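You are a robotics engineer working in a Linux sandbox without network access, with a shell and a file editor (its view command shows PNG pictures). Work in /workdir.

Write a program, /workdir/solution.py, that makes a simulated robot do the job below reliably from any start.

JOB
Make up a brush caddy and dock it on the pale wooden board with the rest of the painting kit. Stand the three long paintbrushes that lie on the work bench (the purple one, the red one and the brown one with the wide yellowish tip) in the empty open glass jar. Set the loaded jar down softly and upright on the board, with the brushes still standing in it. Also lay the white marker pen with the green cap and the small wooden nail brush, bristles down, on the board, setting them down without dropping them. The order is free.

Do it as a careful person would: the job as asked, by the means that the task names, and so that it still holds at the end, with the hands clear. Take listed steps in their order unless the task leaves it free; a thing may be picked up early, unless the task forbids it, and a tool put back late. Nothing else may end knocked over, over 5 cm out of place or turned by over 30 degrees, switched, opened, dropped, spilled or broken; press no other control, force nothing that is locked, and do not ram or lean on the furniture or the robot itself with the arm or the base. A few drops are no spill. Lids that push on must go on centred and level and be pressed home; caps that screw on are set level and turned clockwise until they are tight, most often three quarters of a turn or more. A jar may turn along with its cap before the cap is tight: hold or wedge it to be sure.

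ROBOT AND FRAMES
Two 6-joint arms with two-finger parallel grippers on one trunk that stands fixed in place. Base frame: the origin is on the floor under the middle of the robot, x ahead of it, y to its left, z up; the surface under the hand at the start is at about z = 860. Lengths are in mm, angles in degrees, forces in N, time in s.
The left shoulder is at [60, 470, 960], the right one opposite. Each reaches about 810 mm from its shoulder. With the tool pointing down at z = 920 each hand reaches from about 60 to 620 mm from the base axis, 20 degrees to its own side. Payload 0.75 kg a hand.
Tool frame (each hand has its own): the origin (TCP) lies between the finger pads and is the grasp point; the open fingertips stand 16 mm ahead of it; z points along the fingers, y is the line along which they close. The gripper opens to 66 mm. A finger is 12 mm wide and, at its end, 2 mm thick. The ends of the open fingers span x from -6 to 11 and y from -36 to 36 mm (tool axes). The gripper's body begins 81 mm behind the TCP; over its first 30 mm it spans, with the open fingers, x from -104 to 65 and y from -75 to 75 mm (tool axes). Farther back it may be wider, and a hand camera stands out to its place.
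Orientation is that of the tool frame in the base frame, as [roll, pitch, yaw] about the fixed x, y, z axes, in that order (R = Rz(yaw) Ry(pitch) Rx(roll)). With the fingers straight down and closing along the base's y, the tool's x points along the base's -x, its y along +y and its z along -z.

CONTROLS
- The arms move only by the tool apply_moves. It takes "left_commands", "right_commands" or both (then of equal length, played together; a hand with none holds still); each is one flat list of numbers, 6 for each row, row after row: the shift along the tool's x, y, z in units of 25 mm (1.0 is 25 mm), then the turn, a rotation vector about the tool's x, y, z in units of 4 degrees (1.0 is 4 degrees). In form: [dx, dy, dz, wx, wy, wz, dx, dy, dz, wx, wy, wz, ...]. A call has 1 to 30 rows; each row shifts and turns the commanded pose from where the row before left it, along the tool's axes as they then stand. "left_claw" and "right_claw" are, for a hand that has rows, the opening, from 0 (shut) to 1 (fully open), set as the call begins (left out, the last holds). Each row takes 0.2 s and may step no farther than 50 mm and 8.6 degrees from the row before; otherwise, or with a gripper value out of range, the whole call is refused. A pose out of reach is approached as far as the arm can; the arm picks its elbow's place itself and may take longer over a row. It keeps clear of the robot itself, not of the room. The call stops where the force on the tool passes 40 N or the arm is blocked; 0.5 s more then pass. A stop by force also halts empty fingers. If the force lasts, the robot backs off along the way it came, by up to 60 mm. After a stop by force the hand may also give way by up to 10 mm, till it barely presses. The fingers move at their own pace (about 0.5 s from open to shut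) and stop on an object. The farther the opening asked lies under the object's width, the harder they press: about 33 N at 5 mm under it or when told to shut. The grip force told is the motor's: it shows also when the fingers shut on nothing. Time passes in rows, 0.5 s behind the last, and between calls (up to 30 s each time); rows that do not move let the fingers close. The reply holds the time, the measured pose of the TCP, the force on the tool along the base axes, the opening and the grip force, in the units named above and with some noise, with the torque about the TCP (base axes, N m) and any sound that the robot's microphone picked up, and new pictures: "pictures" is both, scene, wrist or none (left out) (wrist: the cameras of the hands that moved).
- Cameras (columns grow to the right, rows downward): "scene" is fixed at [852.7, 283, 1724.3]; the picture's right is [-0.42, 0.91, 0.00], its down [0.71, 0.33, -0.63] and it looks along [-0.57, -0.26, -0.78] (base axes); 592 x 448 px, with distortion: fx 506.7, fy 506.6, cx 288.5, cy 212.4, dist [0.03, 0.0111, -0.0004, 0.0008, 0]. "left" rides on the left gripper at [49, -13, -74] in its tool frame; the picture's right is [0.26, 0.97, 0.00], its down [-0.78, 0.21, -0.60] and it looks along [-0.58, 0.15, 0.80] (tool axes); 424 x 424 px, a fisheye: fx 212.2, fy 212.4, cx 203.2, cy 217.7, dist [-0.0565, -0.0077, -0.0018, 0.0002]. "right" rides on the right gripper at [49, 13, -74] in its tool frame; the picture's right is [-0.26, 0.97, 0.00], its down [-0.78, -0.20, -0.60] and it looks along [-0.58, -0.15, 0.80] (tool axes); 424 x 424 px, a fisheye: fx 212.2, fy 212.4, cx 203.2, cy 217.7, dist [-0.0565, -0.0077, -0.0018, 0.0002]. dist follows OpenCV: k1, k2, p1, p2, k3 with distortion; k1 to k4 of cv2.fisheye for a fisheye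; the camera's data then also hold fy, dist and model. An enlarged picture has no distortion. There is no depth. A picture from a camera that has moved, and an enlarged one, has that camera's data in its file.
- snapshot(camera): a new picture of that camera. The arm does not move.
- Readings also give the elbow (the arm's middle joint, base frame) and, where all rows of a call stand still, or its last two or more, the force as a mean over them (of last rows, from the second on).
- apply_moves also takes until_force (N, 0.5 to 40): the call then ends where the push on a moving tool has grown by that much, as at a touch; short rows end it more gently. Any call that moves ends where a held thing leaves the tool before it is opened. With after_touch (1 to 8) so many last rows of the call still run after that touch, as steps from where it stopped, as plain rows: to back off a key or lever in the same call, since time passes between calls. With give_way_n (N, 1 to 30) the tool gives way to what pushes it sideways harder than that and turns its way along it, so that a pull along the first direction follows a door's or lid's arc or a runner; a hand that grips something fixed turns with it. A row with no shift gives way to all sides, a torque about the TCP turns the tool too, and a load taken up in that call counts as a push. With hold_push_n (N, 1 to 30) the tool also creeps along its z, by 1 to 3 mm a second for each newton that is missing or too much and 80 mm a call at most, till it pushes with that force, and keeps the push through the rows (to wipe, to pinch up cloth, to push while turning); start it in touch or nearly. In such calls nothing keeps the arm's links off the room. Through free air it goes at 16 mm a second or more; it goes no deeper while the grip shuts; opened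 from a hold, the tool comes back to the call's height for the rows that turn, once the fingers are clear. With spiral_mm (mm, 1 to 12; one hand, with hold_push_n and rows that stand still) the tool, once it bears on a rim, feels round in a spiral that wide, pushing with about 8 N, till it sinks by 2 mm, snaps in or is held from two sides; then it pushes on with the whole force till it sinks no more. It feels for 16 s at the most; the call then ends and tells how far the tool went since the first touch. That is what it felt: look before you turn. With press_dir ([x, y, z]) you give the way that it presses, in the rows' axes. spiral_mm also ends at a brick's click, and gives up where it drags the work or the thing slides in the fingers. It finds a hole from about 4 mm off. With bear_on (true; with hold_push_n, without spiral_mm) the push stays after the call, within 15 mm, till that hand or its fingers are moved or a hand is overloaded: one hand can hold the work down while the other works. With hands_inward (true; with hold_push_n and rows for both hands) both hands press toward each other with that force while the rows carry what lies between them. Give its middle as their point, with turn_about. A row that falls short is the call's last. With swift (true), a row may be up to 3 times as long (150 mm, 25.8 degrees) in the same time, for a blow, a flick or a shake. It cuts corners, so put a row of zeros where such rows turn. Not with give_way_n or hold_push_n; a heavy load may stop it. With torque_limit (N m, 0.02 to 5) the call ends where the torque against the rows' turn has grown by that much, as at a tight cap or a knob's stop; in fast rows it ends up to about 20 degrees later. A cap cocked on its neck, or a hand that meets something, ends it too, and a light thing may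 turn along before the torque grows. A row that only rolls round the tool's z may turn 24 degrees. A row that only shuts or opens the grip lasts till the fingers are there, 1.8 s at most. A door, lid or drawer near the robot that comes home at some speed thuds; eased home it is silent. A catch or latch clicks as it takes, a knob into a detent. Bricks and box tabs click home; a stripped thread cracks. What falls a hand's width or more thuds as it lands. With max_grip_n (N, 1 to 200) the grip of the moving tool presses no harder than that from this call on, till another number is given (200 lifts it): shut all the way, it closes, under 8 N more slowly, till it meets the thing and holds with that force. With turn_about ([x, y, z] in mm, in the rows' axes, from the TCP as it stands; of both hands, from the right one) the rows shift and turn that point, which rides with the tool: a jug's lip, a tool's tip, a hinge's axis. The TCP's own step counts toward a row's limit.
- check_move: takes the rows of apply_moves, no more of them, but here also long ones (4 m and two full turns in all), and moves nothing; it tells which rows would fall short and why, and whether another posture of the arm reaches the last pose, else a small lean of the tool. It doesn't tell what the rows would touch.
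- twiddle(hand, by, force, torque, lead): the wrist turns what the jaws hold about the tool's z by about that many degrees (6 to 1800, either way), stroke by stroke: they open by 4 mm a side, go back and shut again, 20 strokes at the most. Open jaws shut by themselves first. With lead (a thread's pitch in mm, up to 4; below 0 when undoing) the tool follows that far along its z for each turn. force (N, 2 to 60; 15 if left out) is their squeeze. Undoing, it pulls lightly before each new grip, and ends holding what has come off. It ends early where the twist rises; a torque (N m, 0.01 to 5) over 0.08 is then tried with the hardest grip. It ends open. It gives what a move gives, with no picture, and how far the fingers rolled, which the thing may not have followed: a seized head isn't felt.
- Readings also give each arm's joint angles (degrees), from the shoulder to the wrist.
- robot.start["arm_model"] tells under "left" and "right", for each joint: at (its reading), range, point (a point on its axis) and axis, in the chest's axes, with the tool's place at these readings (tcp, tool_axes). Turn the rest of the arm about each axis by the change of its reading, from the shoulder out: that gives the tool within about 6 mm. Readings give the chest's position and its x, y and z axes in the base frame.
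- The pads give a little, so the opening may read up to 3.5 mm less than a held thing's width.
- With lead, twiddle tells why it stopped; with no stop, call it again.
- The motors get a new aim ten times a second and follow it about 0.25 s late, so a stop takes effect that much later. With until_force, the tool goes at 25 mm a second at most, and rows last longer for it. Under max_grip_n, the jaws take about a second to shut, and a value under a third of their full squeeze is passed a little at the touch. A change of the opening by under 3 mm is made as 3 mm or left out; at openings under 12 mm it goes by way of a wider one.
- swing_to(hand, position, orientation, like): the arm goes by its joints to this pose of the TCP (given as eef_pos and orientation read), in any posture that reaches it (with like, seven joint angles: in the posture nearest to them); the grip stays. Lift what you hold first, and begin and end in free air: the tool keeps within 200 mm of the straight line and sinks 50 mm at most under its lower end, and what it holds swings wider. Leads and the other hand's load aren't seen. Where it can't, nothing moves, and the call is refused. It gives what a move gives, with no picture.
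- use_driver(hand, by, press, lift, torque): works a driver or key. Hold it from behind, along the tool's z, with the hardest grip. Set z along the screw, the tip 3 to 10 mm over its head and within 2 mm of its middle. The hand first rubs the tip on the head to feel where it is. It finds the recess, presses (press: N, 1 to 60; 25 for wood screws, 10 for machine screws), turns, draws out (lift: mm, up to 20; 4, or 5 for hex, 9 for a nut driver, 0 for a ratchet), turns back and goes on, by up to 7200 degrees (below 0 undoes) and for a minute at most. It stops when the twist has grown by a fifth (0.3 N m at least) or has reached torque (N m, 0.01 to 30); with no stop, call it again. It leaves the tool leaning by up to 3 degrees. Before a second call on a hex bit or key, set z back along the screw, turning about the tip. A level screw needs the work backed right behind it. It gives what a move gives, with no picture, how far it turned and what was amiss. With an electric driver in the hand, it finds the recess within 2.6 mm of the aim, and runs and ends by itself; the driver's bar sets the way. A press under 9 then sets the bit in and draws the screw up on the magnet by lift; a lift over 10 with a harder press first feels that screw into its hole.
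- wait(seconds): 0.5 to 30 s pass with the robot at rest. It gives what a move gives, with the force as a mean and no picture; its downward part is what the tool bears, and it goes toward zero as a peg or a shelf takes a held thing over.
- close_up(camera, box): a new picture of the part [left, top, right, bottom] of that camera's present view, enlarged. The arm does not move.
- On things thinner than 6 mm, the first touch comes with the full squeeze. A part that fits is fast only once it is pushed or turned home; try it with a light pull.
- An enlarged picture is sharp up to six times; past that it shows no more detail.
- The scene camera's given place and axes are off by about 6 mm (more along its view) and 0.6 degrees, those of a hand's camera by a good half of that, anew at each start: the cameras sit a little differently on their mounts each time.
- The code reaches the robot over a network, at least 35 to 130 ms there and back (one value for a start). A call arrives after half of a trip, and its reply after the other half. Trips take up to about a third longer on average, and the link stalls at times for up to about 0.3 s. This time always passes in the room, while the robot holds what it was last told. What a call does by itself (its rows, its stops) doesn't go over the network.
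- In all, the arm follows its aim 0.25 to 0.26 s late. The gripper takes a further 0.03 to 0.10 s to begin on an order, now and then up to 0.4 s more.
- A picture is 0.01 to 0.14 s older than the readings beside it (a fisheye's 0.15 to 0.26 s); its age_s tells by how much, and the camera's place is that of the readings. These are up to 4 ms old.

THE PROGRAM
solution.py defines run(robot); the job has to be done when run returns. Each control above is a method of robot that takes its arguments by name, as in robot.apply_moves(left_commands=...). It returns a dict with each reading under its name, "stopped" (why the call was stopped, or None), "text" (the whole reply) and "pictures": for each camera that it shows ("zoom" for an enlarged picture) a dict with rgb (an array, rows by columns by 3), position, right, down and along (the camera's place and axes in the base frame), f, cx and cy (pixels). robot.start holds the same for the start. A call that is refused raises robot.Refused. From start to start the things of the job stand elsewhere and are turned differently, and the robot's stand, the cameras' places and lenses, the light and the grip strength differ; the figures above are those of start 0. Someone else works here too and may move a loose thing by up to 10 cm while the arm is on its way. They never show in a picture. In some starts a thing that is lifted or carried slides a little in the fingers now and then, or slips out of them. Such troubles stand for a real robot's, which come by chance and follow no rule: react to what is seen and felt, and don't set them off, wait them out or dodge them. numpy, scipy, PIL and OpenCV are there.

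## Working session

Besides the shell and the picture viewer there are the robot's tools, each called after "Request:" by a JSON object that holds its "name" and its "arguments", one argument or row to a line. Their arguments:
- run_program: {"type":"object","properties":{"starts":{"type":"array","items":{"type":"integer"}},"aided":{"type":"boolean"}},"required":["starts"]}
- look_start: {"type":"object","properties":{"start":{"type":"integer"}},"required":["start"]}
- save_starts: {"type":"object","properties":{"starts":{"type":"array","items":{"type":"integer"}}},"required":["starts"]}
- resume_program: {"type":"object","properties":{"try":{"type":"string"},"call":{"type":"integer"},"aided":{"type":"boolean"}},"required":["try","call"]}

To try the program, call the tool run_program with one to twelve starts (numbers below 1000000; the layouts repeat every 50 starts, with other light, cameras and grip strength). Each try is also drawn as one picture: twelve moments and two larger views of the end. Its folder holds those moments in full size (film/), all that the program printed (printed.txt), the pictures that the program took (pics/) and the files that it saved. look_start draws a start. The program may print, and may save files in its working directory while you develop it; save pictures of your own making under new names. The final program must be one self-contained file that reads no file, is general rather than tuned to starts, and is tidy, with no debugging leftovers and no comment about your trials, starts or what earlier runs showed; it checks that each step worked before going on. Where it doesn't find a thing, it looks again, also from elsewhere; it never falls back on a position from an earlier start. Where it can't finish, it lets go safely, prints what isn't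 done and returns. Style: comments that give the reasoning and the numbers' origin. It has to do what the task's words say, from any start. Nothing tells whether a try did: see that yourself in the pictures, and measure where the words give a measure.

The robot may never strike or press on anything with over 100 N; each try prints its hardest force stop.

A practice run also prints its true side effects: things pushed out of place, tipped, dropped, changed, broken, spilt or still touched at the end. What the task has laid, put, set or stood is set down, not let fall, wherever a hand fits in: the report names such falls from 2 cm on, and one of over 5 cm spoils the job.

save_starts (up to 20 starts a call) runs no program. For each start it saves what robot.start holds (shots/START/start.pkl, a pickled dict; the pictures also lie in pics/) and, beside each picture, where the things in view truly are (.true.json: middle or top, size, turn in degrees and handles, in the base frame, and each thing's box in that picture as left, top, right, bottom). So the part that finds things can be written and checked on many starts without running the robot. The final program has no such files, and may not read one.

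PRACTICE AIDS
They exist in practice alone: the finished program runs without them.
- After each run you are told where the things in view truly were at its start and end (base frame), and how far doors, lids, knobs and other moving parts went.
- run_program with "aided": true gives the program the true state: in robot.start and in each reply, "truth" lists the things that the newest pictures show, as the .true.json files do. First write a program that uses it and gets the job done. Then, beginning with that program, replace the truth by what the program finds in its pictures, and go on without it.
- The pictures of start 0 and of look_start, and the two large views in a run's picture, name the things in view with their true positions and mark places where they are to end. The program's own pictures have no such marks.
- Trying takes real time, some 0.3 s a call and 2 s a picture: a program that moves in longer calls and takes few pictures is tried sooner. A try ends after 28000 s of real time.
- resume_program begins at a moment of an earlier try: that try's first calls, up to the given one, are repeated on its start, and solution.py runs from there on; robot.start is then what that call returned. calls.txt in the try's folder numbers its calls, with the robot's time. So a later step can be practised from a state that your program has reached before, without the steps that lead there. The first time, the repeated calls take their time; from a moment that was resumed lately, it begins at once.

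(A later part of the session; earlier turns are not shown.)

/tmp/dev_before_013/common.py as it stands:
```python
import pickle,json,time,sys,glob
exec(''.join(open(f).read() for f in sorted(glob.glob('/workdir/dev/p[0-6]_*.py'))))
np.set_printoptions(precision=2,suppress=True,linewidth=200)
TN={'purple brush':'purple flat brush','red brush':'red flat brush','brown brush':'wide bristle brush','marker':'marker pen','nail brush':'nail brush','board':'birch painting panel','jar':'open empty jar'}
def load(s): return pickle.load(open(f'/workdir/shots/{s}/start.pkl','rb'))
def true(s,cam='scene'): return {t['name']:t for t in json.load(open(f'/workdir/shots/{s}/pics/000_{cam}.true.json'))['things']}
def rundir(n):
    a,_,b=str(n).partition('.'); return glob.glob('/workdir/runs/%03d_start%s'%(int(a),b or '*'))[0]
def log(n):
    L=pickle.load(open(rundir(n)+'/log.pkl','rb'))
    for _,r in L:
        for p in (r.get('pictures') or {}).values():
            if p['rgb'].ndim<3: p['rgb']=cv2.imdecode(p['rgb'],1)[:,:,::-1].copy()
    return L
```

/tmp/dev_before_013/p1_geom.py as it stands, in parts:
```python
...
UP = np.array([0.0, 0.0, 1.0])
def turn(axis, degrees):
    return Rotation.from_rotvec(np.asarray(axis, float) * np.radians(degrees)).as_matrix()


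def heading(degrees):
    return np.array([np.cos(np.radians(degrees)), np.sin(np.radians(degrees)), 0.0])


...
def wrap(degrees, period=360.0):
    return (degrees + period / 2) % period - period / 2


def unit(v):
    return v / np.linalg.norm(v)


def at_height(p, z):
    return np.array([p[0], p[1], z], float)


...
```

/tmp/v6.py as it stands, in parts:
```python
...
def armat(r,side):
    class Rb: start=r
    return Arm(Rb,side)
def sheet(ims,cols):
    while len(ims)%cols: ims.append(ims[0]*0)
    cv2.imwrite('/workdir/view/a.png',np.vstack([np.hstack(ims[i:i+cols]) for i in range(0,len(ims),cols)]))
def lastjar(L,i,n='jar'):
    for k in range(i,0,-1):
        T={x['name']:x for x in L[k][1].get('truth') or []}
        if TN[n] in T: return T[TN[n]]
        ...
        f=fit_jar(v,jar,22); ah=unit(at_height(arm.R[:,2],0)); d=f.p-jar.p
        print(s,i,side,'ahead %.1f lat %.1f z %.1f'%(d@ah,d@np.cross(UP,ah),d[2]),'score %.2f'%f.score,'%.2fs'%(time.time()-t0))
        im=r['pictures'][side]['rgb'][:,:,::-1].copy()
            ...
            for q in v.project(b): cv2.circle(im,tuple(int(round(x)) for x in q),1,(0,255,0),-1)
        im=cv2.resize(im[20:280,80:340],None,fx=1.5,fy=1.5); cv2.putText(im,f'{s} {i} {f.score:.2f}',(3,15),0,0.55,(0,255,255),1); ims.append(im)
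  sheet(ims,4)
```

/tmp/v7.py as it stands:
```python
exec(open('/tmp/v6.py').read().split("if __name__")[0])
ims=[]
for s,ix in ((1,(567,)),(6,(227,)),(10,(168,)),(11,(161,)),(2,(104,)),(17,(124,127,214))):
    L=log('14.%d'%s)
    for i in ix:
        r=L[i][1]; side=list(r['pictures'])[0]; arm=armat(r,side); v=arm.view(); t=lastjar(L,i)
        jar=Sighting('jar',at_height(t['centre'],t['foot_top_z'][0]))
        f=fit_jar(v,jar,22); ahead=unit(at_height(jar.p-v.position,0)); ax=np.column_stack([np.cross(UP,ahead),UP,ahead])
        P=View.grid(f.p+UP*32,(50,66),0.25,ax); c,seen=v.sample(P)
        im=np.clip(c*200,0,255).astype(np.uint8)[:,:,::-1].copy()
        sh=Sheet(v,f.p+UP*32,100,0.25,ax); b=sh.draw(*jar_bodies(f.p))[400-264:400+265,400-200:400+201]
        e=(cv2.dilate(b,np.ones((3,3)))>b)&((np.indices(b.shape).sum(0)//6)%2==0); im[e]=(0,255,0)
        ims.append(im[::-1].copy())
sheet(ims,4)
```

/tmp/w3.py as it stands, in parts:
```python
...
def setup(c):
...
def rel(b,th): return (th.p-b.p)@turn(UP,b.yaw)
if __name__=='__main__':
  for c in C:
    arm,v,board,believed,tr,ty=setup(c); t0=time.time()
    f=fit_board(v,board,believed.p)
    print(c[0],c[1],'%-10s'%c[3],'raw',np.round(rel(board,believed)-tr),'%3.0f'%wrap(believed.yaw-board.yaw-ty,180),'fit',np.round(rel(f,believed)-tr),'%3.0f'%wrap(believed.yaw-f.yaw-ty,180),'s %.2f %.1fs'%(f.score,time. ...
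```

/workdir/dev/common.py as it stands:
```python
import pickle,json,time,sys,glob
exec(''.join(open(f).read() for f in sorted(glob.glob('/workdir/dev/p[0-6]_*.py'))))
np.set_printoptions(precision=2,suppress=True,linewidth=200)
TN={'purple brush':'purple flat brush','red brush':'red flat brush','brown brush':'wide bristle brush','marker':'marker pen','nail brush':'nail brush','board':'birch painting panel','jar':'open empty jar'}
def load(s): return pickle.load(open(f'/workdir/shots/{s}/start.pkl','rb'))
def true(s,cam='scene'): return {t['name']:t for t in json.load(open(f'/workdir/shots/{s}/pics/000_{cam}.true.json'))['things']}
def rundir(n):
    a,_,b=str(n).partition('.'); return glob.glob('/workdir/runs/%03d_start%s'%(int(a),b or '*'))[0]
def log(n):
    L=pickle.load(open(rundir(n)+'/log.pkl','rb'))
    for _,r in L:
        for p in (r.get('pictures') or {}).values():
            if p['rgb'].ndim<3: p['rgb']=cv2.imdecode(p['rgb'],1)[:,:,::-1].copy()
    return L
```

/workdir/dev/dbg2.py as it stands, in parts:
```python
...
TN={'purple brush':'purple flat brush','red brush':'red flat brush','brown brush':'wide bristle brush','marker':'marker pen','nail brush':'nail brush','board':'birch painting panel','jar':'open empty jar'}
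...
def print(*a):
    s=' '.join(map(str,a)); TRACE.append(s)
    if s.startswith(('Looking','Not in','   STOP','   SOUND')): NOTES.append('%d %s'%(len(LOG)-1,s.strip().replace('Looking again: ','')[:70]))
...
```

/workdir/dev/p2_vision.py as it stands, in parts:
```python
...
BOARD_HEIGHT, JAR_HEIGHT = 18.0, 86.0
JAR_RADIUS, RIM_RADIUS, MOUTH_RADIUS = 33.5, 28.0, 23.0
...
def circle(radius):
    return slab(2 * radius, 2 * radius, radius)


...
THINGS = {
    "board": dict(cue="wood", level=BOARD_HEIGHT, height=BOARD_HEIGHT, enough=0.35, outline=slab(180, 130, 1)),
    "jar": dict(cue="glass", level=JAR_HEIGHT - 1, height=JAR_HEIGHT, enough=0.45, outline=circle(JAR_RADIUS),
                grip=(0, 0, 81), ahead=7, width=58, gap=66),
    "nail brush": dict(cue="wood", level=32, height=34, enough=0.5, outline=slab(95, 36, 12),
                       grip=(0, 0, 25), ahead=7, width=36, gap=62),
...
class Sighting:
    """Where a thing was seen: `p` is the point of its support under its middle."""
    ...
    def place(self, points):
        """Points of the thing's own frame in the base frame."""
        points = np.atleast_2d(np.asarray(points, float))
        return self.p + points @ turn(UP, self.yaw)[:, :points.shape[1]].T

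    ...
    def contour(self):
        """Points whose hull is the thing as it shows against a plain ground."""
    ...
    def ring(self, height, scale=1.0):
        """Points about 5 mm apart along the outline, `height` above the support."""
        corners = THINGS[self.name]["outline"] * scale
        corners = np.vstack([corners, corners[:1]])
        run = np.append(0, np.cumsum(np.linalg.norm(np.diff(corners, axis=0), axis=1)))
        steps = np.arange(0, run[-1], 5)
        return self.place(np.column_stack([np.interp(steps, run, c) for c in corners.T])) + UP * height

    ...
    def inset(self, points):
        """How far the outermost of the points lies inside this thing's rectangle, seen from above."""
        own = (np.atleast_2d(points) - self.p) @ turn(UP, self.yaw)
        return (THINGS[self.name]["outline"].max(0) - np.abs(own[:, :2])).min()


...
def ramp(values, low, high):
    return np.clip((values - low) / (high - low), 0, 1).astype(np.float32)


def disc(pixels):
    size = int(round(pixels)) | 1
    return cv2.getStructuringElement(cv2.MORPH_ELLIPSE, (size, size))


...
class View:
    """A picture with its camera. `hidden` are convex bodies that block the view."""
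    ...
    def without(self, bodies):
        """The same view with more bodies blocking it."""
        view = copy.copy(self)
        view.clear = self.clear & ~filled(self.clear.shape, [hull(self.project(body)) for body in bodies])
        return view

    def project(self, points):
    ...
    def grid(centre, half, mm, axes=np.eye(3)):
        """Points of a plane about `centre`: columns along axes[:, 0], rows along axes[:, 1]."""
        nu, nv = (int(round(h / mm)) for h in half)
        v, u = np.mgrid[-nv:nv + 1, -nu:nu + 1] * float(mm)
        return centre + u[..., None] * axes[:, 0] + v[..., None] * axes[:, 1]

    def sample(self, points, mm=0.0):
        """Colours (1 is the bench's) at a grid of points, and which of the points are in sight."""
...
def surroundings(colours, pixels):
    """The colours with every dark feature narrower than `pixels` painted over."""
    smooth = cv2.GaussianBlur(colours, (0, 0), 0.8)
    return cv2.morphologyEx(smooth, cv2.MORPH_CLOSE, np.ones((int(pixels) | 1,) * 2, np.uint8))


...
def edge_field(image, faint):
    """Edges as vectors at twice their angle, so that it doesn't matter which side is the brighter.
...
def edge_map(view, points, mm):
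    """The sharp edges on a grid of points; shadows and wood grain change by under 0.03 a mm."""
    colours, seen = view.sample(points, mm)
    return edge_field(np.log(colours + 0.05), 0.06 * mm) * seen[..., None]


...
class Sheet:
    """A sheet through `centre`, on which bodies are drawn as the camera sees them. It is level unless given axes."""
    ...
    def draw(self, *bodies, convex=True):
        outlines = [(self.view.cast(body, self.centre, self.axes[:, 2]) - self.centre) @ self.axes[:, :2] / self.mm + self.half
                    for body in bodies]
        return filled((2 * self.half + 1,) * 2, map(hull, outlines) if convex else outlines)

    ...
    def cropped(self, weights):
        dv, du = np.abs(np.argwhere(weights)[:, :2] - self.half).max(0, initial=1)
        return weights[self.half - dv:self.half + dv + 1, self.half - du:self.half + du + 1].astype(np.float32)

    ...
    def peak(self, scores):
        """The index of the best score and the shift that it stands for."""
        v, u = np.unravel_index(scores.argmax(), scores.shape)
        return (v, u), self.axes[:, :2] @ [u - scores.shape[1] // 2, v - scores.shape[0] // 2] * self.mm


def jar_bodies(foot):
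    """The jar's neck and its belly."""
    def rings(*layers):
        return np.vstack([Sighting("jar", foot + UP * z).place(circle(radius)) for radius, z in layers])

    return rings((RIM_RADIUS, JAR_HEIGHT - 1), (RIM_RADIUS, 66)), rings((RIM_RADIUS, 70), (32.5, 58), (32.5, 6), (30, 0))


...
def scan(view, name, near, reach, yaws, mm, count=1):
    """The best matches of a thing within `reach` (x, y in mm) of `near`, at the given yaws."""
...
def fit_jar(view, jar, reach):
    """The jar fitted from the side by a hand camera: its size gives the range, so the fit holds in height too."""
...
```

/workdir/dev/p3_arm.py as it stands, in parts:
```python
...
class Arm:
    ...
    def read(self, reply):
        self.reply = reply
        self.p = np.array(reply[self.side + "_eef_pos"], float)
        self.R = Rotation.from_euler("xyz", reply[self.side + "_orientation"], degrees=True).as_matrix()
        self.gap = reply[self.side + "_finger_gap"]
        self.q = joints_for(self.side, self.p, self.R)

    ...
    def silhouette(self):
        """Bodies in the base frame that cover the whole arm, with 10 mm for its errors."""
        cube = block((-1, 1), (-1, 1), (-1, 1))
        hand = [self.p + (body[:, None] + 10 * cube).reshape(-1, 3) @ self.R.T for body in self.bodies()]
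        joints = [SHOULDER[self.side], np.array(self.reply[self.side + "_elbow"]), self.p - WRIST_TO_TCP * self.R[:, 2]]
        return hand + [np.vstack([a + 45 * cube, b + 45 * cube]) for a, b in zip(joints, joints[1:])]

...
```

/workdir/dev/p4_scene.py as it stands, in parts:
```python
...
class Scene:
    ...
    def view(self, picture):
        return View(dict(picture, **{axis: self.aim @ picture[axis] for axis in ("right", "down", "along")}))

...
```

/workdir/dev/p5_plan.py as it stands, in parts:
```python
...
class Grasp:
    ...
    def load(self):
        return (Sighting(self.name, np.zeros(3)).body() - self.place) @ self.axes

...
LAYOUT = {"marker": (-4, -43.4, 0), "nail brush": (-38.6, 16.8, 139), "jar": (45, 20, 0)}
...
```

View /workdir/view/a.png

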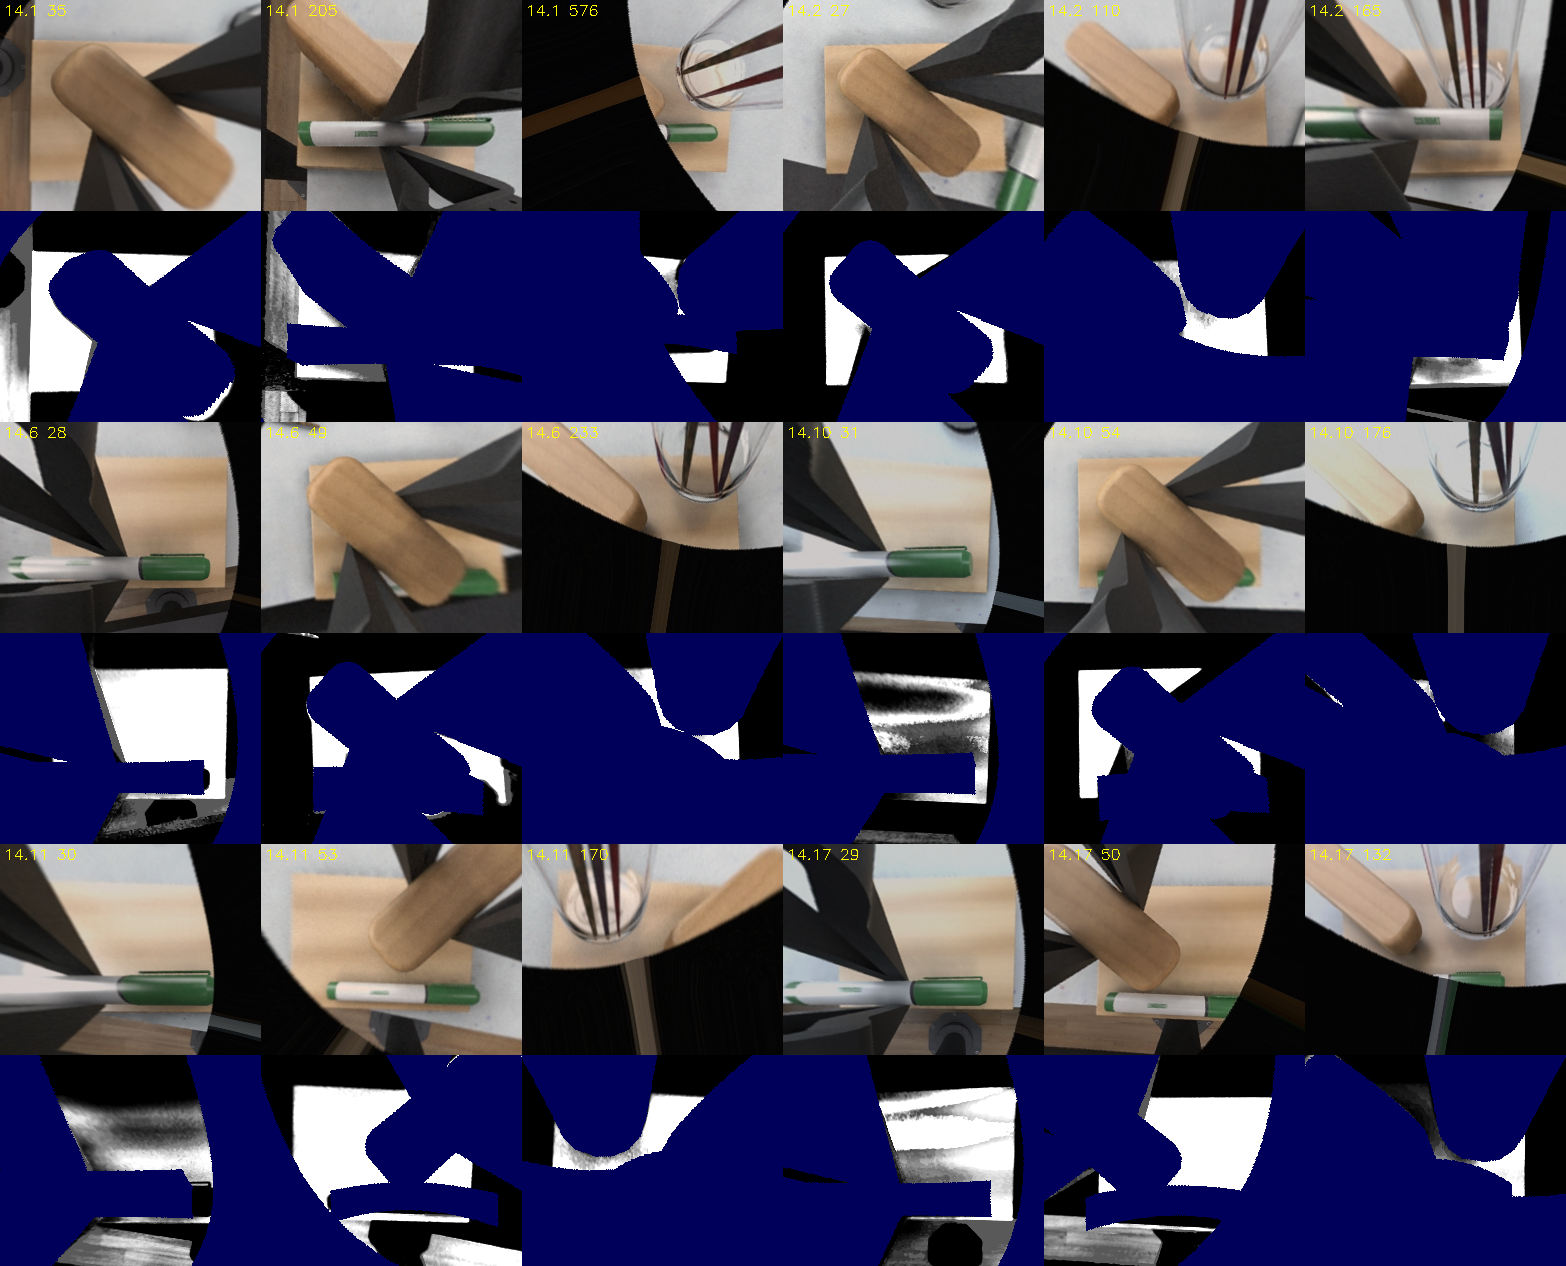

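```bash
cd /workdir; cat > /tmp/w5.py <<'E'
exec(open('/tmp/w3.py').read().split("if __name__=='__main__':\n  for c")[0])
from scipy.ndimage import gaussian_filter
def learned(view,points,inside,outside):
    colours,seen=view.sample(points)
    r,g,b=np.moveaxis(np.log(colours),-1,0)
    bins=np.ravel_multi_index(np.round([(g+2)/0.08,(r-b+0.3)/0.025,(r-g+0.2)/0.025]).astype(int),(32,48,32),mode='clip')
    own,other=(gaussian_filter(np.bincount(bins[seen&m],minlength=32*48*32).reshape(32,48,32)/max((seen&m).sum(),1),1).ravel()[bins] for m in(inside,outside))
    return ((own-other)/(own+other+1e-5)*seen).astype(np.float32)
DBG={}
def fit_board2(view,board,pivot,tilts=(-4,0,4),prior=0.01):
    mm=1.5; sheet=Sheet(view,board.p+UP*18,190,mm)
    body=sheet.draw(board.contour())
    cue=learned(view,View.grid(sheet.centre,(sheet.half*mm,)*2,mm),cv2.erode(body,disc(16/mm))>0,(cv2.dilate(body,disc(90/mm))&~cv2.dilate(body,disc(24/mm)))>0)
    total=np.maximum(cue,0)[cv2.dilate(body,disc(50/mm))>0].sum()
    best=None; n=int(27/mm); v,u=np.mgrid[-n:n+1,-n:n+1]*mm
    for tx,ty,yaw,dz in product(tilts,tilts,range(-6,7,2),range(-12,13,4)):
        spin=turn([1,0,0],tx)@turn([0,1,0],ty)@turn(UP,yaw)
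        st=sheet.draw(pivot+(board.contour()+UP*dz-pivot)@spin.T)[n:-n,n:-n].astype(np.float32)
        sc=cv2.matchTemplate(cue,st,cv2.TM_CCORR)/total-prior*((u*u+v*v)/100+(tx*tx+ty*ty)/16+yaw**2/16+dz**2/50)
        at,shift=sheet.peak(sc)
        if best is None or sc[at]>best[0]: best=(sc[at],shift,tx,ty,yaw,dz,spin)
    s,shift,tx,ty,yaw,dz,spin=best
    DBG.update(cue=cue,st=sheet.draw(pivot+(board.contour()+UP*dz-pivot)@spin.T+shift),par=(tx,ty,yaw,dz))
    return Sighting('board',pivot+turn(UP,yaw)@(board.p+UP*dz-pivot)+shift,board.yaw+yaw,s)
if __name__=='__main__':
  ims=[];E=[]
  for c in C:
    arm,v,board,believed,tr,ty=setup(c); t0=time.time()
    f=fit_board2(v,board,believed.p,prior=float(sys.argv[1]))
    E.append([np.hypot(*(rel(b,believed)-tr)[:2]) for b in(board,f)])
    print(c[0],c[1],'%-10s'%c[3],'raw',np.round(rel(board,believed)-tr),'%3.0f'%wrap(believed.yaw-board.yaw-ty,180),'fit',np.round(rel(f,believed)-tr),'%3.0f'%wrap(believed.yaw-f.yaw-ty,180),'s %.2f %.1fs'%(f.score,time.time()-t0),DBG['par'])
    im=np.dstack([(DBG['cue']+1)*127]*3).astype(np.uint8); im[cv2.dilate(DBG['st'],np.ones((3,3)))>DBG['st']]=(0,255,0); cv2.putText(im,f'{c[0]} {c[1]}',(3,15),0,0.5,(0,255,255),1); ims.append(im)
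  sheet(ims,6); print(np.mean(E,0))
E
python3 /tmp/w5.py 0.005
```

```text
14.1 35 nail brush raw [-4.  1.  1.]   1 fit [ 5.  0. -3.]  -1 s 0.93 1.3s (4, 0, 2, 4)
14.1 205 marker     raw [-1.  3.  3.]   2 fit [1. 8. 7.]   0 s 0.92 1.2s (0, 4, 2, -4)
14.1 576 jar        raw [ 5. 11. -1.]  56 fit [6. 3. 3.]  56 s 0.97 0.8s (-4, 4, 0, -4)
14.2 27 nail brush raw [-2. -3.  1.]   0 fit [-3. -8.  1.]   2 s 0.96 0.8s (0, 0, -2, 0)
14.2 110 jar        raw [ 2.  1. -1.]   3 fit [ 3. -5. -1.]   5 s 0.99 0.8s (0, 0, -2, 0)
14.2 165 marker     raw [0. 5. 4.]  -2 fit [4. 3. 4.]   0 s 0.99 0.8s (0, 0, -2, 0)
14.6 28 marker     raw [ 0.  1. -1.]  -0 fit [-5.  6. -1.]  -0 s 0.96 0.8s (0, 0, 0, 0)
14.6 49 nail brush raw [13. -2. -3.]  -3 fit [ 8. -3. -3.]   1 s 0.90 0.8s (4, 0, -4, 0)
14.6 233 jar        raw [-4.  8. -1.] -70 fit [ 1. 15. -1.] -68 s 0.99 0.8s (0, 0, -2, 0)
14.10 31 marker     raw [-14.   1.   5.]   2 fit [1. 4. 9.]  -2 s 0.97 0.8s (0, 0, 4, -4)
14.10 54 nail brush raw [-6. -7.  2.]  -1 fit [-0. -2.  2.]  -1 s 0.96 0.8s (0, 0, 0, 0)
14.10 176 jar        raw [-7.  5. -0.] -14 fit [-4. -1. -8.]  -8 s 0.93 0.8s (0, 4, -6, 8)
14.11 30 marker     raw [-23.  -2.   6.]  -0 fit [-22.   9.  14.]  -2 s 0.97 0.8s (0, 0, 2, -8)
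14.11 53 nail brush raw [-5.  1. -2.]   3 fit [-1.  3. -6.]   1 s 0.94 0.8s (0, 0, 2, 4)
14.11 170 jar        raw [-4.  0.  8.] -63 fit [5. 3. 8.] -65 s 0.99 0.8s (0, 0, 2, 0)
14.17 29 marker     raw [ 8. -6. -0.]   1 fit [0. 0. 4.]   1 s 0.95 0.8s (4, 0, 0, -4)
14.17 50 nail brush raw [10. -0. -1.]   2 fit [ 1. -0.  3.]   2 s 0.96 0.8s (0, 0, 0, -4)
14.17 132 jar        raw [ 2. -4.  5.]  89 fit [4. 1. 1.]  89 s 0.98 0.8s (0, 0, 0, 4)
[7.73 6.6 ]
```

View /workdir/view/a.png

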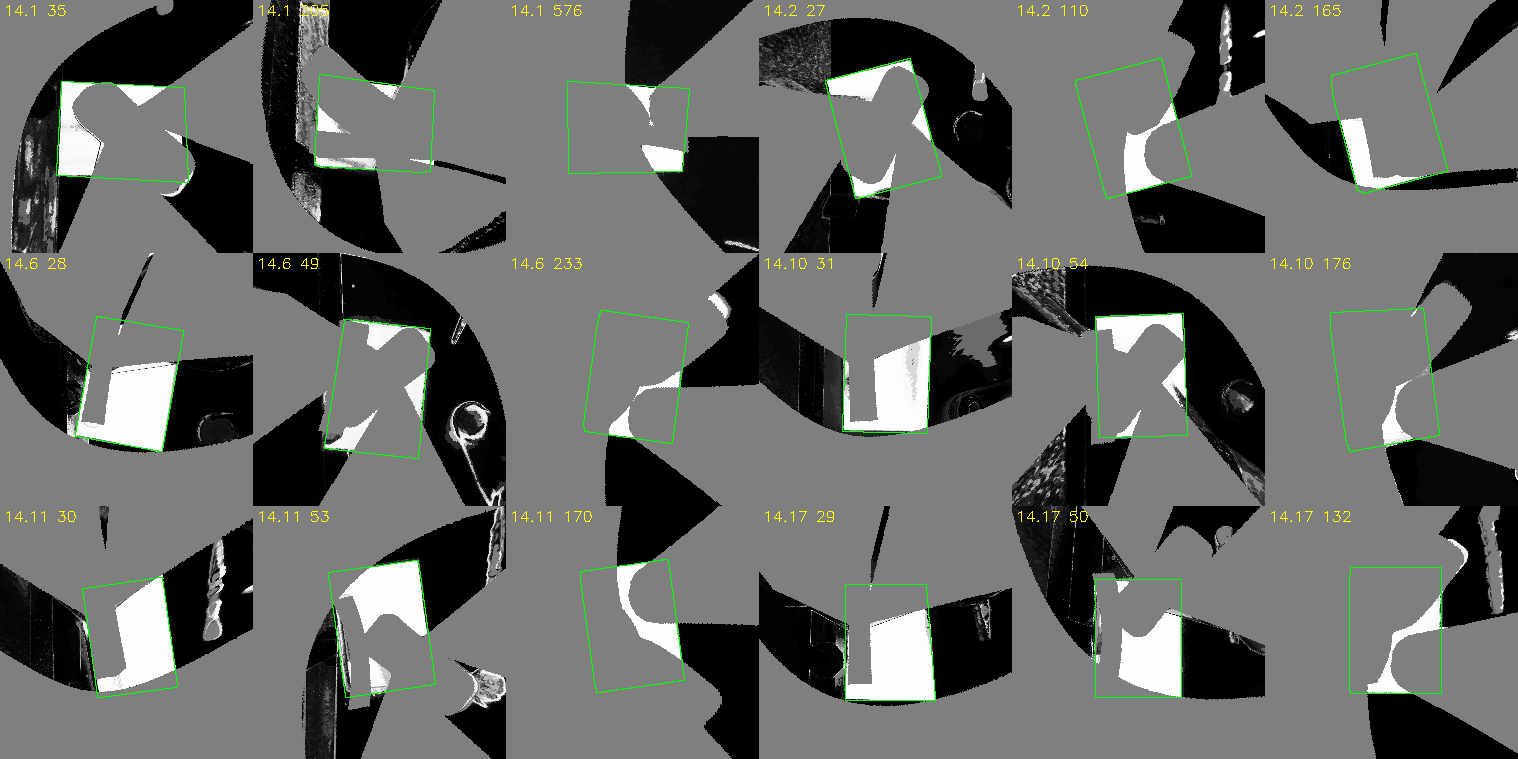

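```bash
cd /workdir; cat > /tmp/w6.py <<'E'
exec(open('/tmp/v6.py').read().split("if __name__")[0])
import re,os
rows=[]
for d in sorted(glob.glob('runs/01[1-4]_*')):
    run='%d.%s'%(int(d[5:8]),d.split('start')[1])
    try: L=pickle.load(open(d+'/log.pkl','rb'))
    except Exception as e: continue
    txt=open(d+('/trace.txt' if os.path.exists(d+'/trace.txt') else '/printed.txt')).read()
    bias={}
    for m in re.finditer(r'<(board|marker|nail brush) \[.*?\] y\S+ s\S+ err \[(.*?)\]',txt): bias.setdefault(m.group(1),np.array(m.group(2).split(),float))
    for n in ('marker','nail brush'):
        ep=es=None
        for i,(t,r) in enumerate(L):
            if i==0 or r['call'][0]!='apply_moves': continue
            side='left' if 'left_commands' in r['call'][1] else 'right'; T={x['name']:x for x in r.get('truth') or []}; th=T.get(TN[n])
            if not th: continue
            a=armat(r,side); e=(a.p+a.R[:,2]*7-th['centre'])[:2]
            if abs(a.gap-THINGS[n]['width']+2)>3 or np.hypot(*e)>40: continue
            if t=='pick' and es is None and th['centre'][2]<860+THINGS[n]['height']/2+3: ep=e; pp=a.p
            if t=='set_down' and ep is not None and es is None and abs(th['centre'][2]-878-THINGS[n]['height']/2)<2: es=e; ps=a.p; sd=side; yaw=th['yaw']
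        if es is not None and n in bias:
            raw=es-bias['board']; diff=ep-bias[n]; rows.append((raw,diff))
            print(run,'%-10s'%n,sd,'raw',np.round(raw),'diff',np.round(diff),'left',np.round(raw-diff),'bias',bias['board'],'along/across',np.round(np.append(raw,0)@turn(UP,yaw))[:2])
R=np.array(rows)
for w in (0,0.3,0.5,0.7,1): e=np.linalg.norm(R[:,0]-w*R[:,1],axis=1); print(w,e.mean().round(1),np.sort(e)[-4:])
E
python3 /tmp/w6.py
```

```text
11.10 marker     left raw [ -1. -15.] diff [ 4. -6.] left [-4. -8.] bias [-5.   3.5] along/across [-15.  -0.]
11.11 marker     left raw [ -1. -22.] diff [-10.   7.] left [  9. -30.] bias [1.5 8.5] along/across [-22.  -3.]
11.2 nail brush right raw [ 6. -2.] diff [-7.  4.] left [13. -6.] bias [-4. -5.] along/across [4. 4.]
11.3 nail brush right raw [-4. -8.] diff [-11.  -8.] left [7. 0.] bias [ 3.  -2.5] along/across [9. 1.]
11.4 nail brush left raw [-4.  6.] diff [-21. -20.] left [16. 26.] bias [13.5  6. ] along/across [1. 7.]
11.5 nail brush right raw [-2. -7.] diff [-3. -6.] left [ 1. -1.] bias [4.5 2.5] along/across [-7. -1.]
11.6 marker     left raw [1. 1.] diff [ 3. 12.] left [ -2. -11.] bias [ -1.5 -13. ] along/across [ 1. -1.]
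14.1 marker     left raw [-2.  5.] diff [-2.  3.] left [0. 1.] bias [1.5 2.5] along/across [-5. -1.]
14.1 nail brush right raw [-3. -0.] diff [-7. -1.] left [4. 1.] bias [1.5 2.5] along/across [ 3. -2.]
14.10 marker     left raw [ -0. -11.] diff [ 2. -7.] left [-2. -4.] bias [-4.5  3.5] along/across [-11.  -0.]
14.10 nail brush right raw [ 8. -7.] diff [9. 1.] left [-1. -8.] bias [-4.5  3.5] along/across [11.  2.]
14.11 marker     left raw [ -0. -19.] diff [-8.  4.] left [  8. -23.] bias [ 1.5 10. ] along/across [-19.  -3.]
14.11 nail brush right raw [ 2. -5.] diff [  2. -15.] left [-0.  9.] bias [ 1.5 10. ] along/across [2. 5.]
14.17 marker     left raw [ 5. 10.] diff [-1. 12.] left [ 6. -3.] bias [-3.5 -7. ] along/across [10. -5.]
14.17 nail brush right raw [ 1. 12.] diff [ 2. 14.] left [-2. -3.] bias [-3.5 -7. ] along/across [ 9. -8.]
14.2 nail brush right raw [ 4. -2.] diff [-7.  3.] left [11. -5.] bias [-2. -4.] along/across [4. 3.]
14.6 marker     left raw [-1.  2.] diff [ 3. 11.] left [-3. -9.] bias [ -0.5 -13. ] along/across [2. 0.]
14.6 nail brush right raw [-2. 13.] diff [ 4. 10.] left [-7.  3.] bias [ -0.5 -13. ] along/across [ 9. -9.]
0 9.2 [12.73 14.52 19.48 22.43]
0.3 8.4 [12.1  12.7  20.69 24.72]
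0.5 8.5 [11.57 16.98 21.65 26.44]
0.7 9.2 [11.69 22.25 22.7  28.27]
1 10.8 [14.17 24.44 30.46 31.2 ]
```

```bash
cd /workdir; cat > /tmp/w7.py <<'E'
exec(open('/tmp/w3.py').read().split("if __name__=='__main__':\n  for c")[0])
Ls={}
for c in C:
    run,i=c[0],c[1]
    if run not in Ls: Ls={run:log(run)}
    L=Ls[run]; arm,_,board,believed,tr,ty=setup(c); T=c[6]
    other=armat(c[5],'left' if c[2]=='right' else 'right')
    pic=L[i+1][1]['pictures']['scene']
    hide=[Sighting(n,at_height(T[n]['centre'],T[n]['foot_top_z'][0]),T[n]['yaw']).body(6) for n in LAYOUT if n!=c[3]]
    v=View(pic).without(arm.silhouette()+other.silhouette()+hide)
    b0=scan(View(L[11][1]['pictures']['scene']),'board',board.p,30,[board.yaw],1.5)[0]
    def test(p):
        here=scan(v,'board',p,6,[b0.yaw],2)[0]; best=scan(v,'board',p,110,[b0.yaw],2)[0]
        return here.score,best.score
    h,b=test(b0.p)
    print(run,i,'%-10s'%c[3],'here %.2f best %.2f |'%(h,b),' '.join('%.2f'%(lambda s:s[1]-s[0])(test(b0.p+50*heading(a))) for a in range(0,360,45)))
E
python3 /tmp/w7.py
cat > /tmp/w8.py <<'E'
exec(open('/workdir/dev/common.py').read())
from scipy.optimize import differential_evolution
B=Sighting('board',np.zeros(3))
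def parts(x,al):
    m,n,j=Sighting('marker',[x[0],x[1],0],0),Sighting('nail brush',[x[2],x[3],0],x[4]),Sighting('jar',[x[5],x[6],0],0)
    rm,rn=m.ring(0),n.ring(0)
    return [rn[:,1].min()-x[1]-9,x[6]-33.5-x[1]-9,np.linalg.norm(rn-j.p,axis=1).min()-33.5,B.inset(rm)+al[0],B.inset(rn)+al[1],B.inset(j.ring(0))+al[2]]
for al in ((0,10,4),(2,10,4),(2,12,6)):
    r=differential_evolution(lambda x:-min(np.array(parts(x,al))-[4,0,0,0,0,0]),[(-1,1),(-55,-30),(-60,-20),(0,45),(90,180),(30,60),(0,35)],seed=0,maxiter=150,tol=1e-4,polish=False)
    print(al,r.x.round(1),np.round(parts(r.x,(0,0,0)),1))
E
python3 /tmp/w8.py
```

```text
14.1 35 nail brush here 0.47 best 0.47 | 0.26 0.47 0.33 0.46 0.30 0.43 0.30 0.47
14.1 205 marker     here 0.10 best 0.11 | 0.07 0.07 0.06 0.06 0.08 0.08 0.06 0.09
14.1 576 jar        here 0.32 best 0.35 | 0.24 0.34 0.23 0.33 0.29 0.36 0.22 0.36
14.2 27 nail brush here 0.45 best 0.45 | 0.36 0.43 0.24 0.42 0.37 0.40 0.34 0.43
14.2 110 jar        here 0.58 best 0.58 | 0.49 0.56 0.38 0.55 0.45 0.57 0.44 0.57
14.2 165 marker     here 0.49 best 0.49 | 0.39 0.47 0.32 0.47 0.37 0.45 0.40 0.48
14.6 28 marker     here 0.43 best 0.43 | 0.25 0.40 0.32 0.43 0.27 0.40 0.28 0.29
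14.6 49 nail brush here 0.35 best 0.35 | 0.20 0.26 0.22 0.33 0.30 0.33 0.20 0.30
14.6 233 jar        here 0.43 best 0.43 | 0.31 0.42 0.24 0.43 0.37 0.44 0.26 0.42
14.10 31 marker     here 0.46 best 0.46 | 0.28 0.40 0.30 0.42 0.23 0.46 0.31 0.46
14.10 54 nail brush here 0.40 best 0.44 | 0.29 0.35 0.27 0.41 0.26 0.44 0.31 0.42
14.10 176 jar        here 0.38 best 0.44 | 0.33 0.42 0.24 0.41 0.34 0.42 0.32 0.42
14.11 30 marker     here 0.52 best 0.52 | 0.28 0.51 0.36 0.52 0.35 0.49 0.33 0.48
14.11 53 nail brush here 0.39 best 0.39 | 0.28 0.39 0.19 0.36 0.37 0.38 0.20 0.38
14.11 170 jar        here 0.35 best 0.35 | 0.26 0.33 0.16 0.30 0.23 0.34 0.20 0.35
14.17 29 marker     here 0.48 best 0.48 | 0.30 0.42 0.27 0.48 0.33 0.46 0.28 0.40
14.17 50 nail brush here 0.37 best 0.37 | 0.23 0.28 0.16 0.37 0.30 0.36 0.17 0.30
14.17 132 jar        here 0.35 best 0.36 | 0.27 0.33 0.15 0.38 0.31 0.39 0.17 0.34
(0, 10, 4) [  0.2 -42.  -42.5  22.9 142.6  46.5  22. ] [18.  21.5 14.  14.   4.  10. ]
(2, 10, 4) [ -0.5 -43.7 -42.4  22.1 141.5  46.2  21.6] [18.3 22.8 14.3 12.3  4.3 10.3]
(2, 12, 6) [ -0.6 -42.7 -43.2  23.6 142.5  47.2  22.6] [19.3 22.8 15.3 13.3  3.3  9.3]
```

```bash
cd /workdir; cat > /tmp/w9.py <<'E'
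exec(open('/tmp/v6.py').read().split("if __name__")[0])
J=[]
for s,ix in ((1,(565,567)),(6,(223,227,312,339)),(10,(164,168)),(11,(159,161)),(2,(102,104,427)),(17,(124,127,214,243))):
    L=log('14.%d'%s)
    for i in ix:
        r=L[i][1]
        if not r.get('pictures'): continue
        side=list(r['pictures'])[0]; t=lastjar(L,i); J.append((s,i,side,r,t))
pickle.dump(J,open('/tmp/jarcases.pkl','wb'))
for s,i,side,r,t in J:
    arm=armat(r,side); v=arm.view(); jar=Sighting('jar',at_height(t['centre'],t['foot_top_z'][0])); f=fit_jar(v,jar,28); q=v.project(np.vstack(jar_bodies(f.p)))
    print(s,i,{k:t[k] for k in t if 'box' in k},np.round([*q.min(0),*q.max(0)]),np.round(f.p-jar.p),'%.2f'%f.score)
print(t)
E
python3 /tmp/w9.py; python3 /tmp/v7.py
```

```text
1 565 {} [160.  95. 255. 224.] [ 5. 10. -8.] 0.47
1 567 {} [149.  74. 253. 211.] [ 10.   9. -14.] 0.47
6 223 {} [145.  89. 230. 197.] [ 34. -17. -15.] 0.45
6 227 {} [155.  82. 243. 194.] [ 33. -16. -21.] 0.53
6 312 {} [140.  88. 246. 227.] [  0. -17.   8.] 0.28
6 339 {} [140.  94. 244. 231.] [  2. -16.   7.] 0.28
10 164 {} [152.  88. 250. 217.] [-1. -1. -2.] 0.46
10 168 {} [153.  73. 265. 220.] [-3. -1. -1.] 0.45
11 159 {} [153.  94. 260. 237.] [-3.  9. 13.] 0.45
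11 161 {} [145.  82. 263. 239.] [-3.  8. 13.] 0.47
2 102 {} [149.  98. 247. 231.] [-3. -1. -2.] 0.51
2 104 {} [144.  81. 255. 228.] [-3. -1. -2.] 0.49
2 427 {} [148.  93. 247. 226.] [-6. -2. -4.] 0.49
17 124 {} [148. 104. 241. 227.] [11. -8. -6.] 0.42
17 127 {} [150.  88. 252. 224.] [ 8. -8. -6.] 0.41
17 214 {} [136.  96. 237. 228.] [12. -9. -2.] 0.44
17 243 {} [143.  79. 252. 224.] [11. -3. -6.] 0.43
{'name': 'open empty jar', 'centre': [329.0, 64.0, 921.0], 'size': [67.0, 67.0, 86.0], 'yaw': 148.0, 'tilt': 0, 'foot_top_z': [878.0, 964.0]}
```

View /workdir/view/a.png

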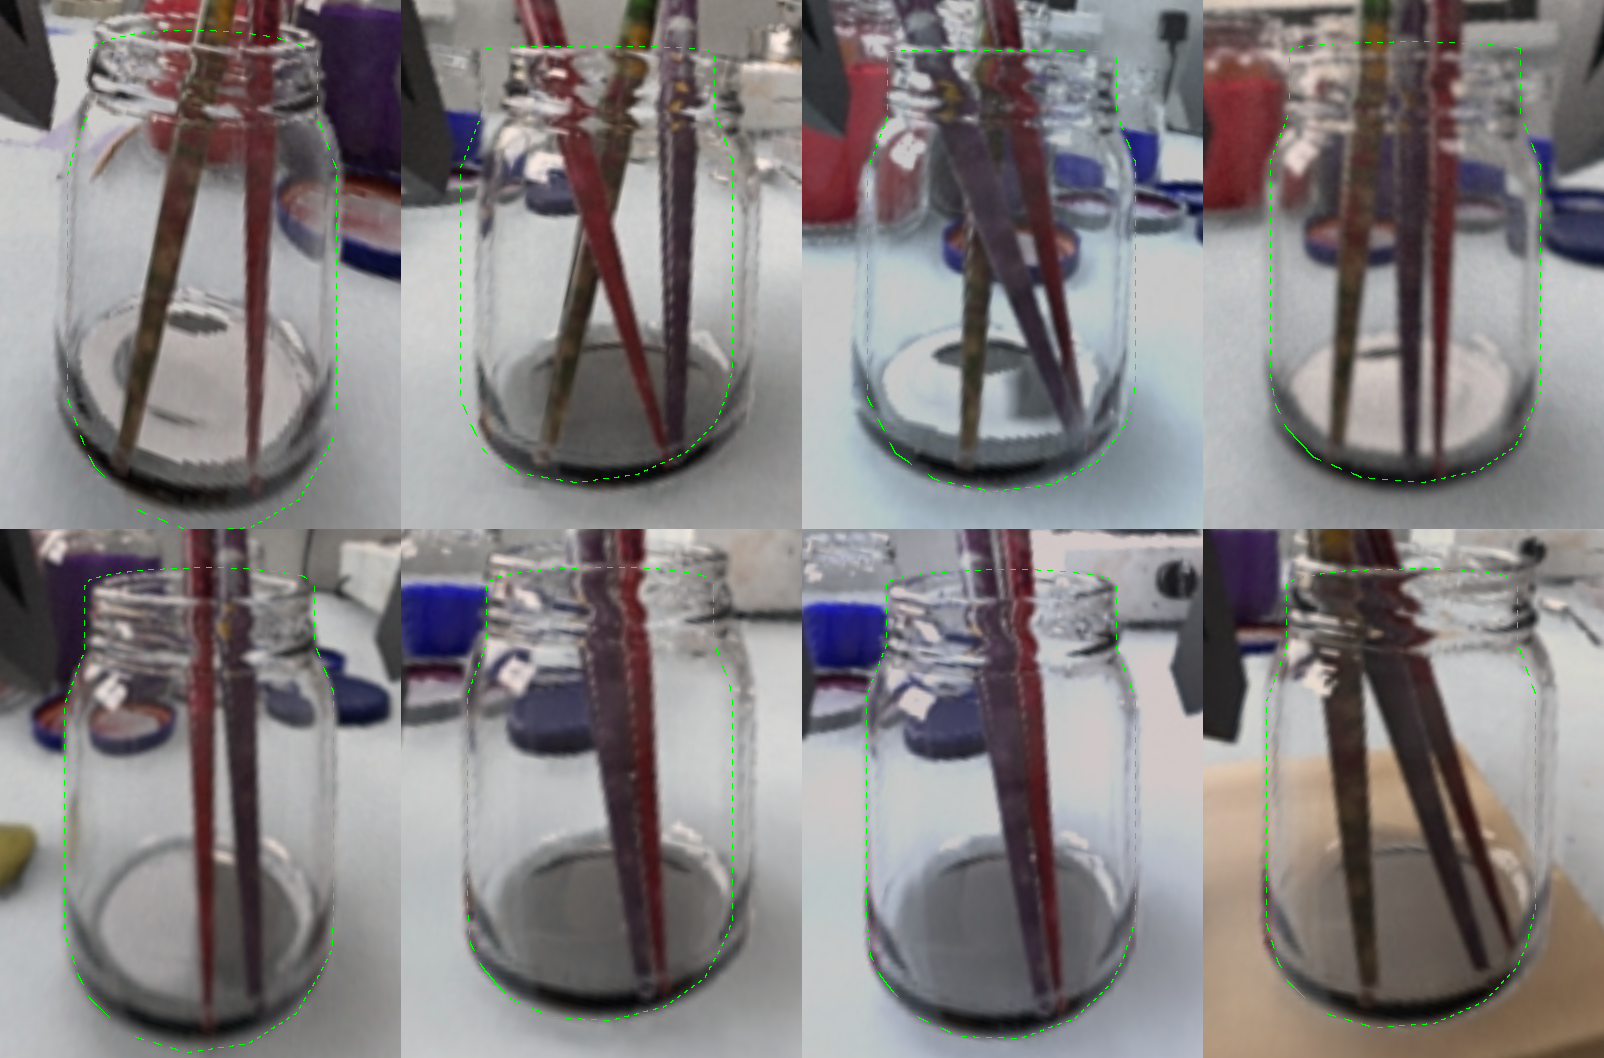

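```bash
cd /workdir; cat > /tmp/w10.py <<'E'
exec(open('/tmp/v6.py').read().split("if __name__")[0])
J=pickle.load(open('/tmp/jarcases.pkl','rb'))
def jar_bodies(foot):
    def rings(*layers):
        return np.vstack([Sighting("jar", foot + UP * z).place(circle(radius)) for radius, z in layers])
    return rings((RIM_RADIUS, JAR_HEIGHT - 1), (RIM_RADIUS, 66)), rings((RIM_RADIUS, 69), (33.5, 56), (33.5, 7), (30, 0))
W=[float(x) for x in sys.argv[1:]] or [0.5,0.7,0.5]
def fit_jar(view, jar, reach):
    ahead = unit(at_height(jar.p - view.position, 0))
    sheet = Sheet(view, jar.p + UP * 40, 120, 0.8, np.column_stack([np.cross(UP, ahead), UP, ahead]))
    def cue(points):
        colours,seen=view.sample(points,sheet.mm)
        dark=ramp((colours/surroundings(colours,14/sheet.mm)).max(-1),0.8,0.45)*seen
        e=edge_map(view, points, sheet.mm)
        return np.dstack([e,np.linalg.norm(e,axis=-1),dark]).astype(np.float32)
    stencils, poses = [], list(product(np.arange(-reach, reach + 1, 2.5), (-4, 0, 4)))
    for farther, roll in poses:
        bodies = [jar.p + ahead * farther + (body - UP * 80) @ turn(ahead, roll).T + UP * 80 for body in jar_bodies(np.zeros(3))]
        body=sheet.draw(*bodies)
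        inner=cv2.erode(body,disc(6/sheet.mm)); band=cv2.dilate(body,disc(10/sheet.mm))&~cv2.dilate(body,disc(4/sheet.mm))
        foot=body&~sheet.draw(*(b+UP*3.5 for b in bodies))&sheet.draw(bodies[1][-40:])
        f=[edge_field(b,0.25) for b in (body,inner)]; f=[x/np.linalg.norm(x,axis=-1).sum() for x in f]
        stencils.append(sheet.cropped(np.dstack([f[0]+W[0]*f[1],-W[1]*band/band.sum(),W[2]*foot/foot.sum()])))
    scores, which = sheet.scores(stencils, reach, cue)
    at, shift = sheet.peak(scores)
    return Sighting("jar", jar.p + ahead * poses[which[at]][0] + shift, 0, scores[at]),poses[which[at]][1]
ims=[]
for s,i,side,r,t in J:
    arm=armat(r,side); v=arm.view(); jar=Sighting('jar',at_height(t['centre'],t['foot_top_z'][0])); t0=time.time(); f,roll=fit_jar(v,jar,30)
    ah=unit(at_height(arm.R[:,2],0)); d=f.p-jar.p
    print(s,i,side,'ahead %5.1f lat %5.1f z %5.1f'%(d@ah,d@np.cross(UP,ah),d[2]),'roll',roll,'score %.2f'%f.score,'%.2fs'%(time.time()-t0))
    ahead=unit(at_height(jar.p-v.position,0)); ax=np.column_stack([np.cross(UP,ahead),UP,ahead])
    P=View.grid(f.p+UP*32,(48,66),0.4,ax); c,seen=v.sample(P)
    im=np.clip(c*200,0,255).astype(np.uint8)[:,:,::-1].copy()
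    sh=Sheet(v,f.p+UP*32,100,0.4,ax); b=sh.draw(*(f.p+(body - UP * 80) @ turn(ahead, roll).T + UP * 80 for body in jar_bodies(np.zeros(3))))[250-165:250+166,250-120:250+121]
    e=(cv2.dilate(b,np.ones((3,3)))>b)&((np.indices(b.shape).sum(0)//5)%2==0); im[e]=(0,255,0)
    im=im[::-1].copy(); cv2.putText(im,f'{s} {i} {f.score:.2f}',(3,325),0,0.5,(0,0,255),1); ims.append(im)
sheet(ims,6)
E
python3 /tmp/w10.py
```

```text
1 565 left ahead   4.4 lat  11.5 z -13.6 roll 0 score 0.62 2.10s
1 567 left ahead   2.7 lat  10.4 z -12.8 roll 0 score 0.62 1.43s
6 223 left ahead  34.0 lat -24.9 z -20.8 roll 0 score 0.57 1.30s
6 227 left ahead  30.1 lat -21.4 z -20.8 roll 0 score 0.64 1.34s
6 312 left ahead -10.2 lat -15.4 z   8.0 roll -4 score 0.08 1.41s
6 339 left ahead  -7.9 lat -14.2 z   8.0 roll -4 score 0.07 1.33s
10 164 left ahead   0.0 lat   0.0 z  -0.8 roll -4 score 0.67 1.30s
10 168 left ahead  -2.4 lat  -1.1 z   0.0 roll -4 score 0.61 1.33s
11 159 right ahead  -3.8 lat   8.6 z  13.6 roll 0 score 0.53 1.36s
11 161 right ahead  -4.1 lat   6.3 z  12.8 roll 0 score 0.57 1.55s
2 102 left ahead  -2.3 lat  -1.8 z  -2.4 roll 0 score 0.56 1.78s
2 104 left ahead  -2.3 lat  -1.8 z  -2.4 roll 0 score 0.53 1.58s
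2 427 left ahead  -2.3 lat  -2.6 z  -5.6 roll 0 score 0.60 1.30s
17 124 left ahead   3.4 lat  -6.8 z   2.4 roll 0 score 0.55 1.31s
17 127 left ahead   1.3 lat  -7.9 z   3.2 roll 0 score 0.49 1.39s
17 214 left ahead  -1.3 lat -11.4 z  12.8 roll 0 score 0.54 1.27s
17 243 left ahead   8.7 lat  -9.5 z  -2.4 roll 0 score 0.33 1.28s
```

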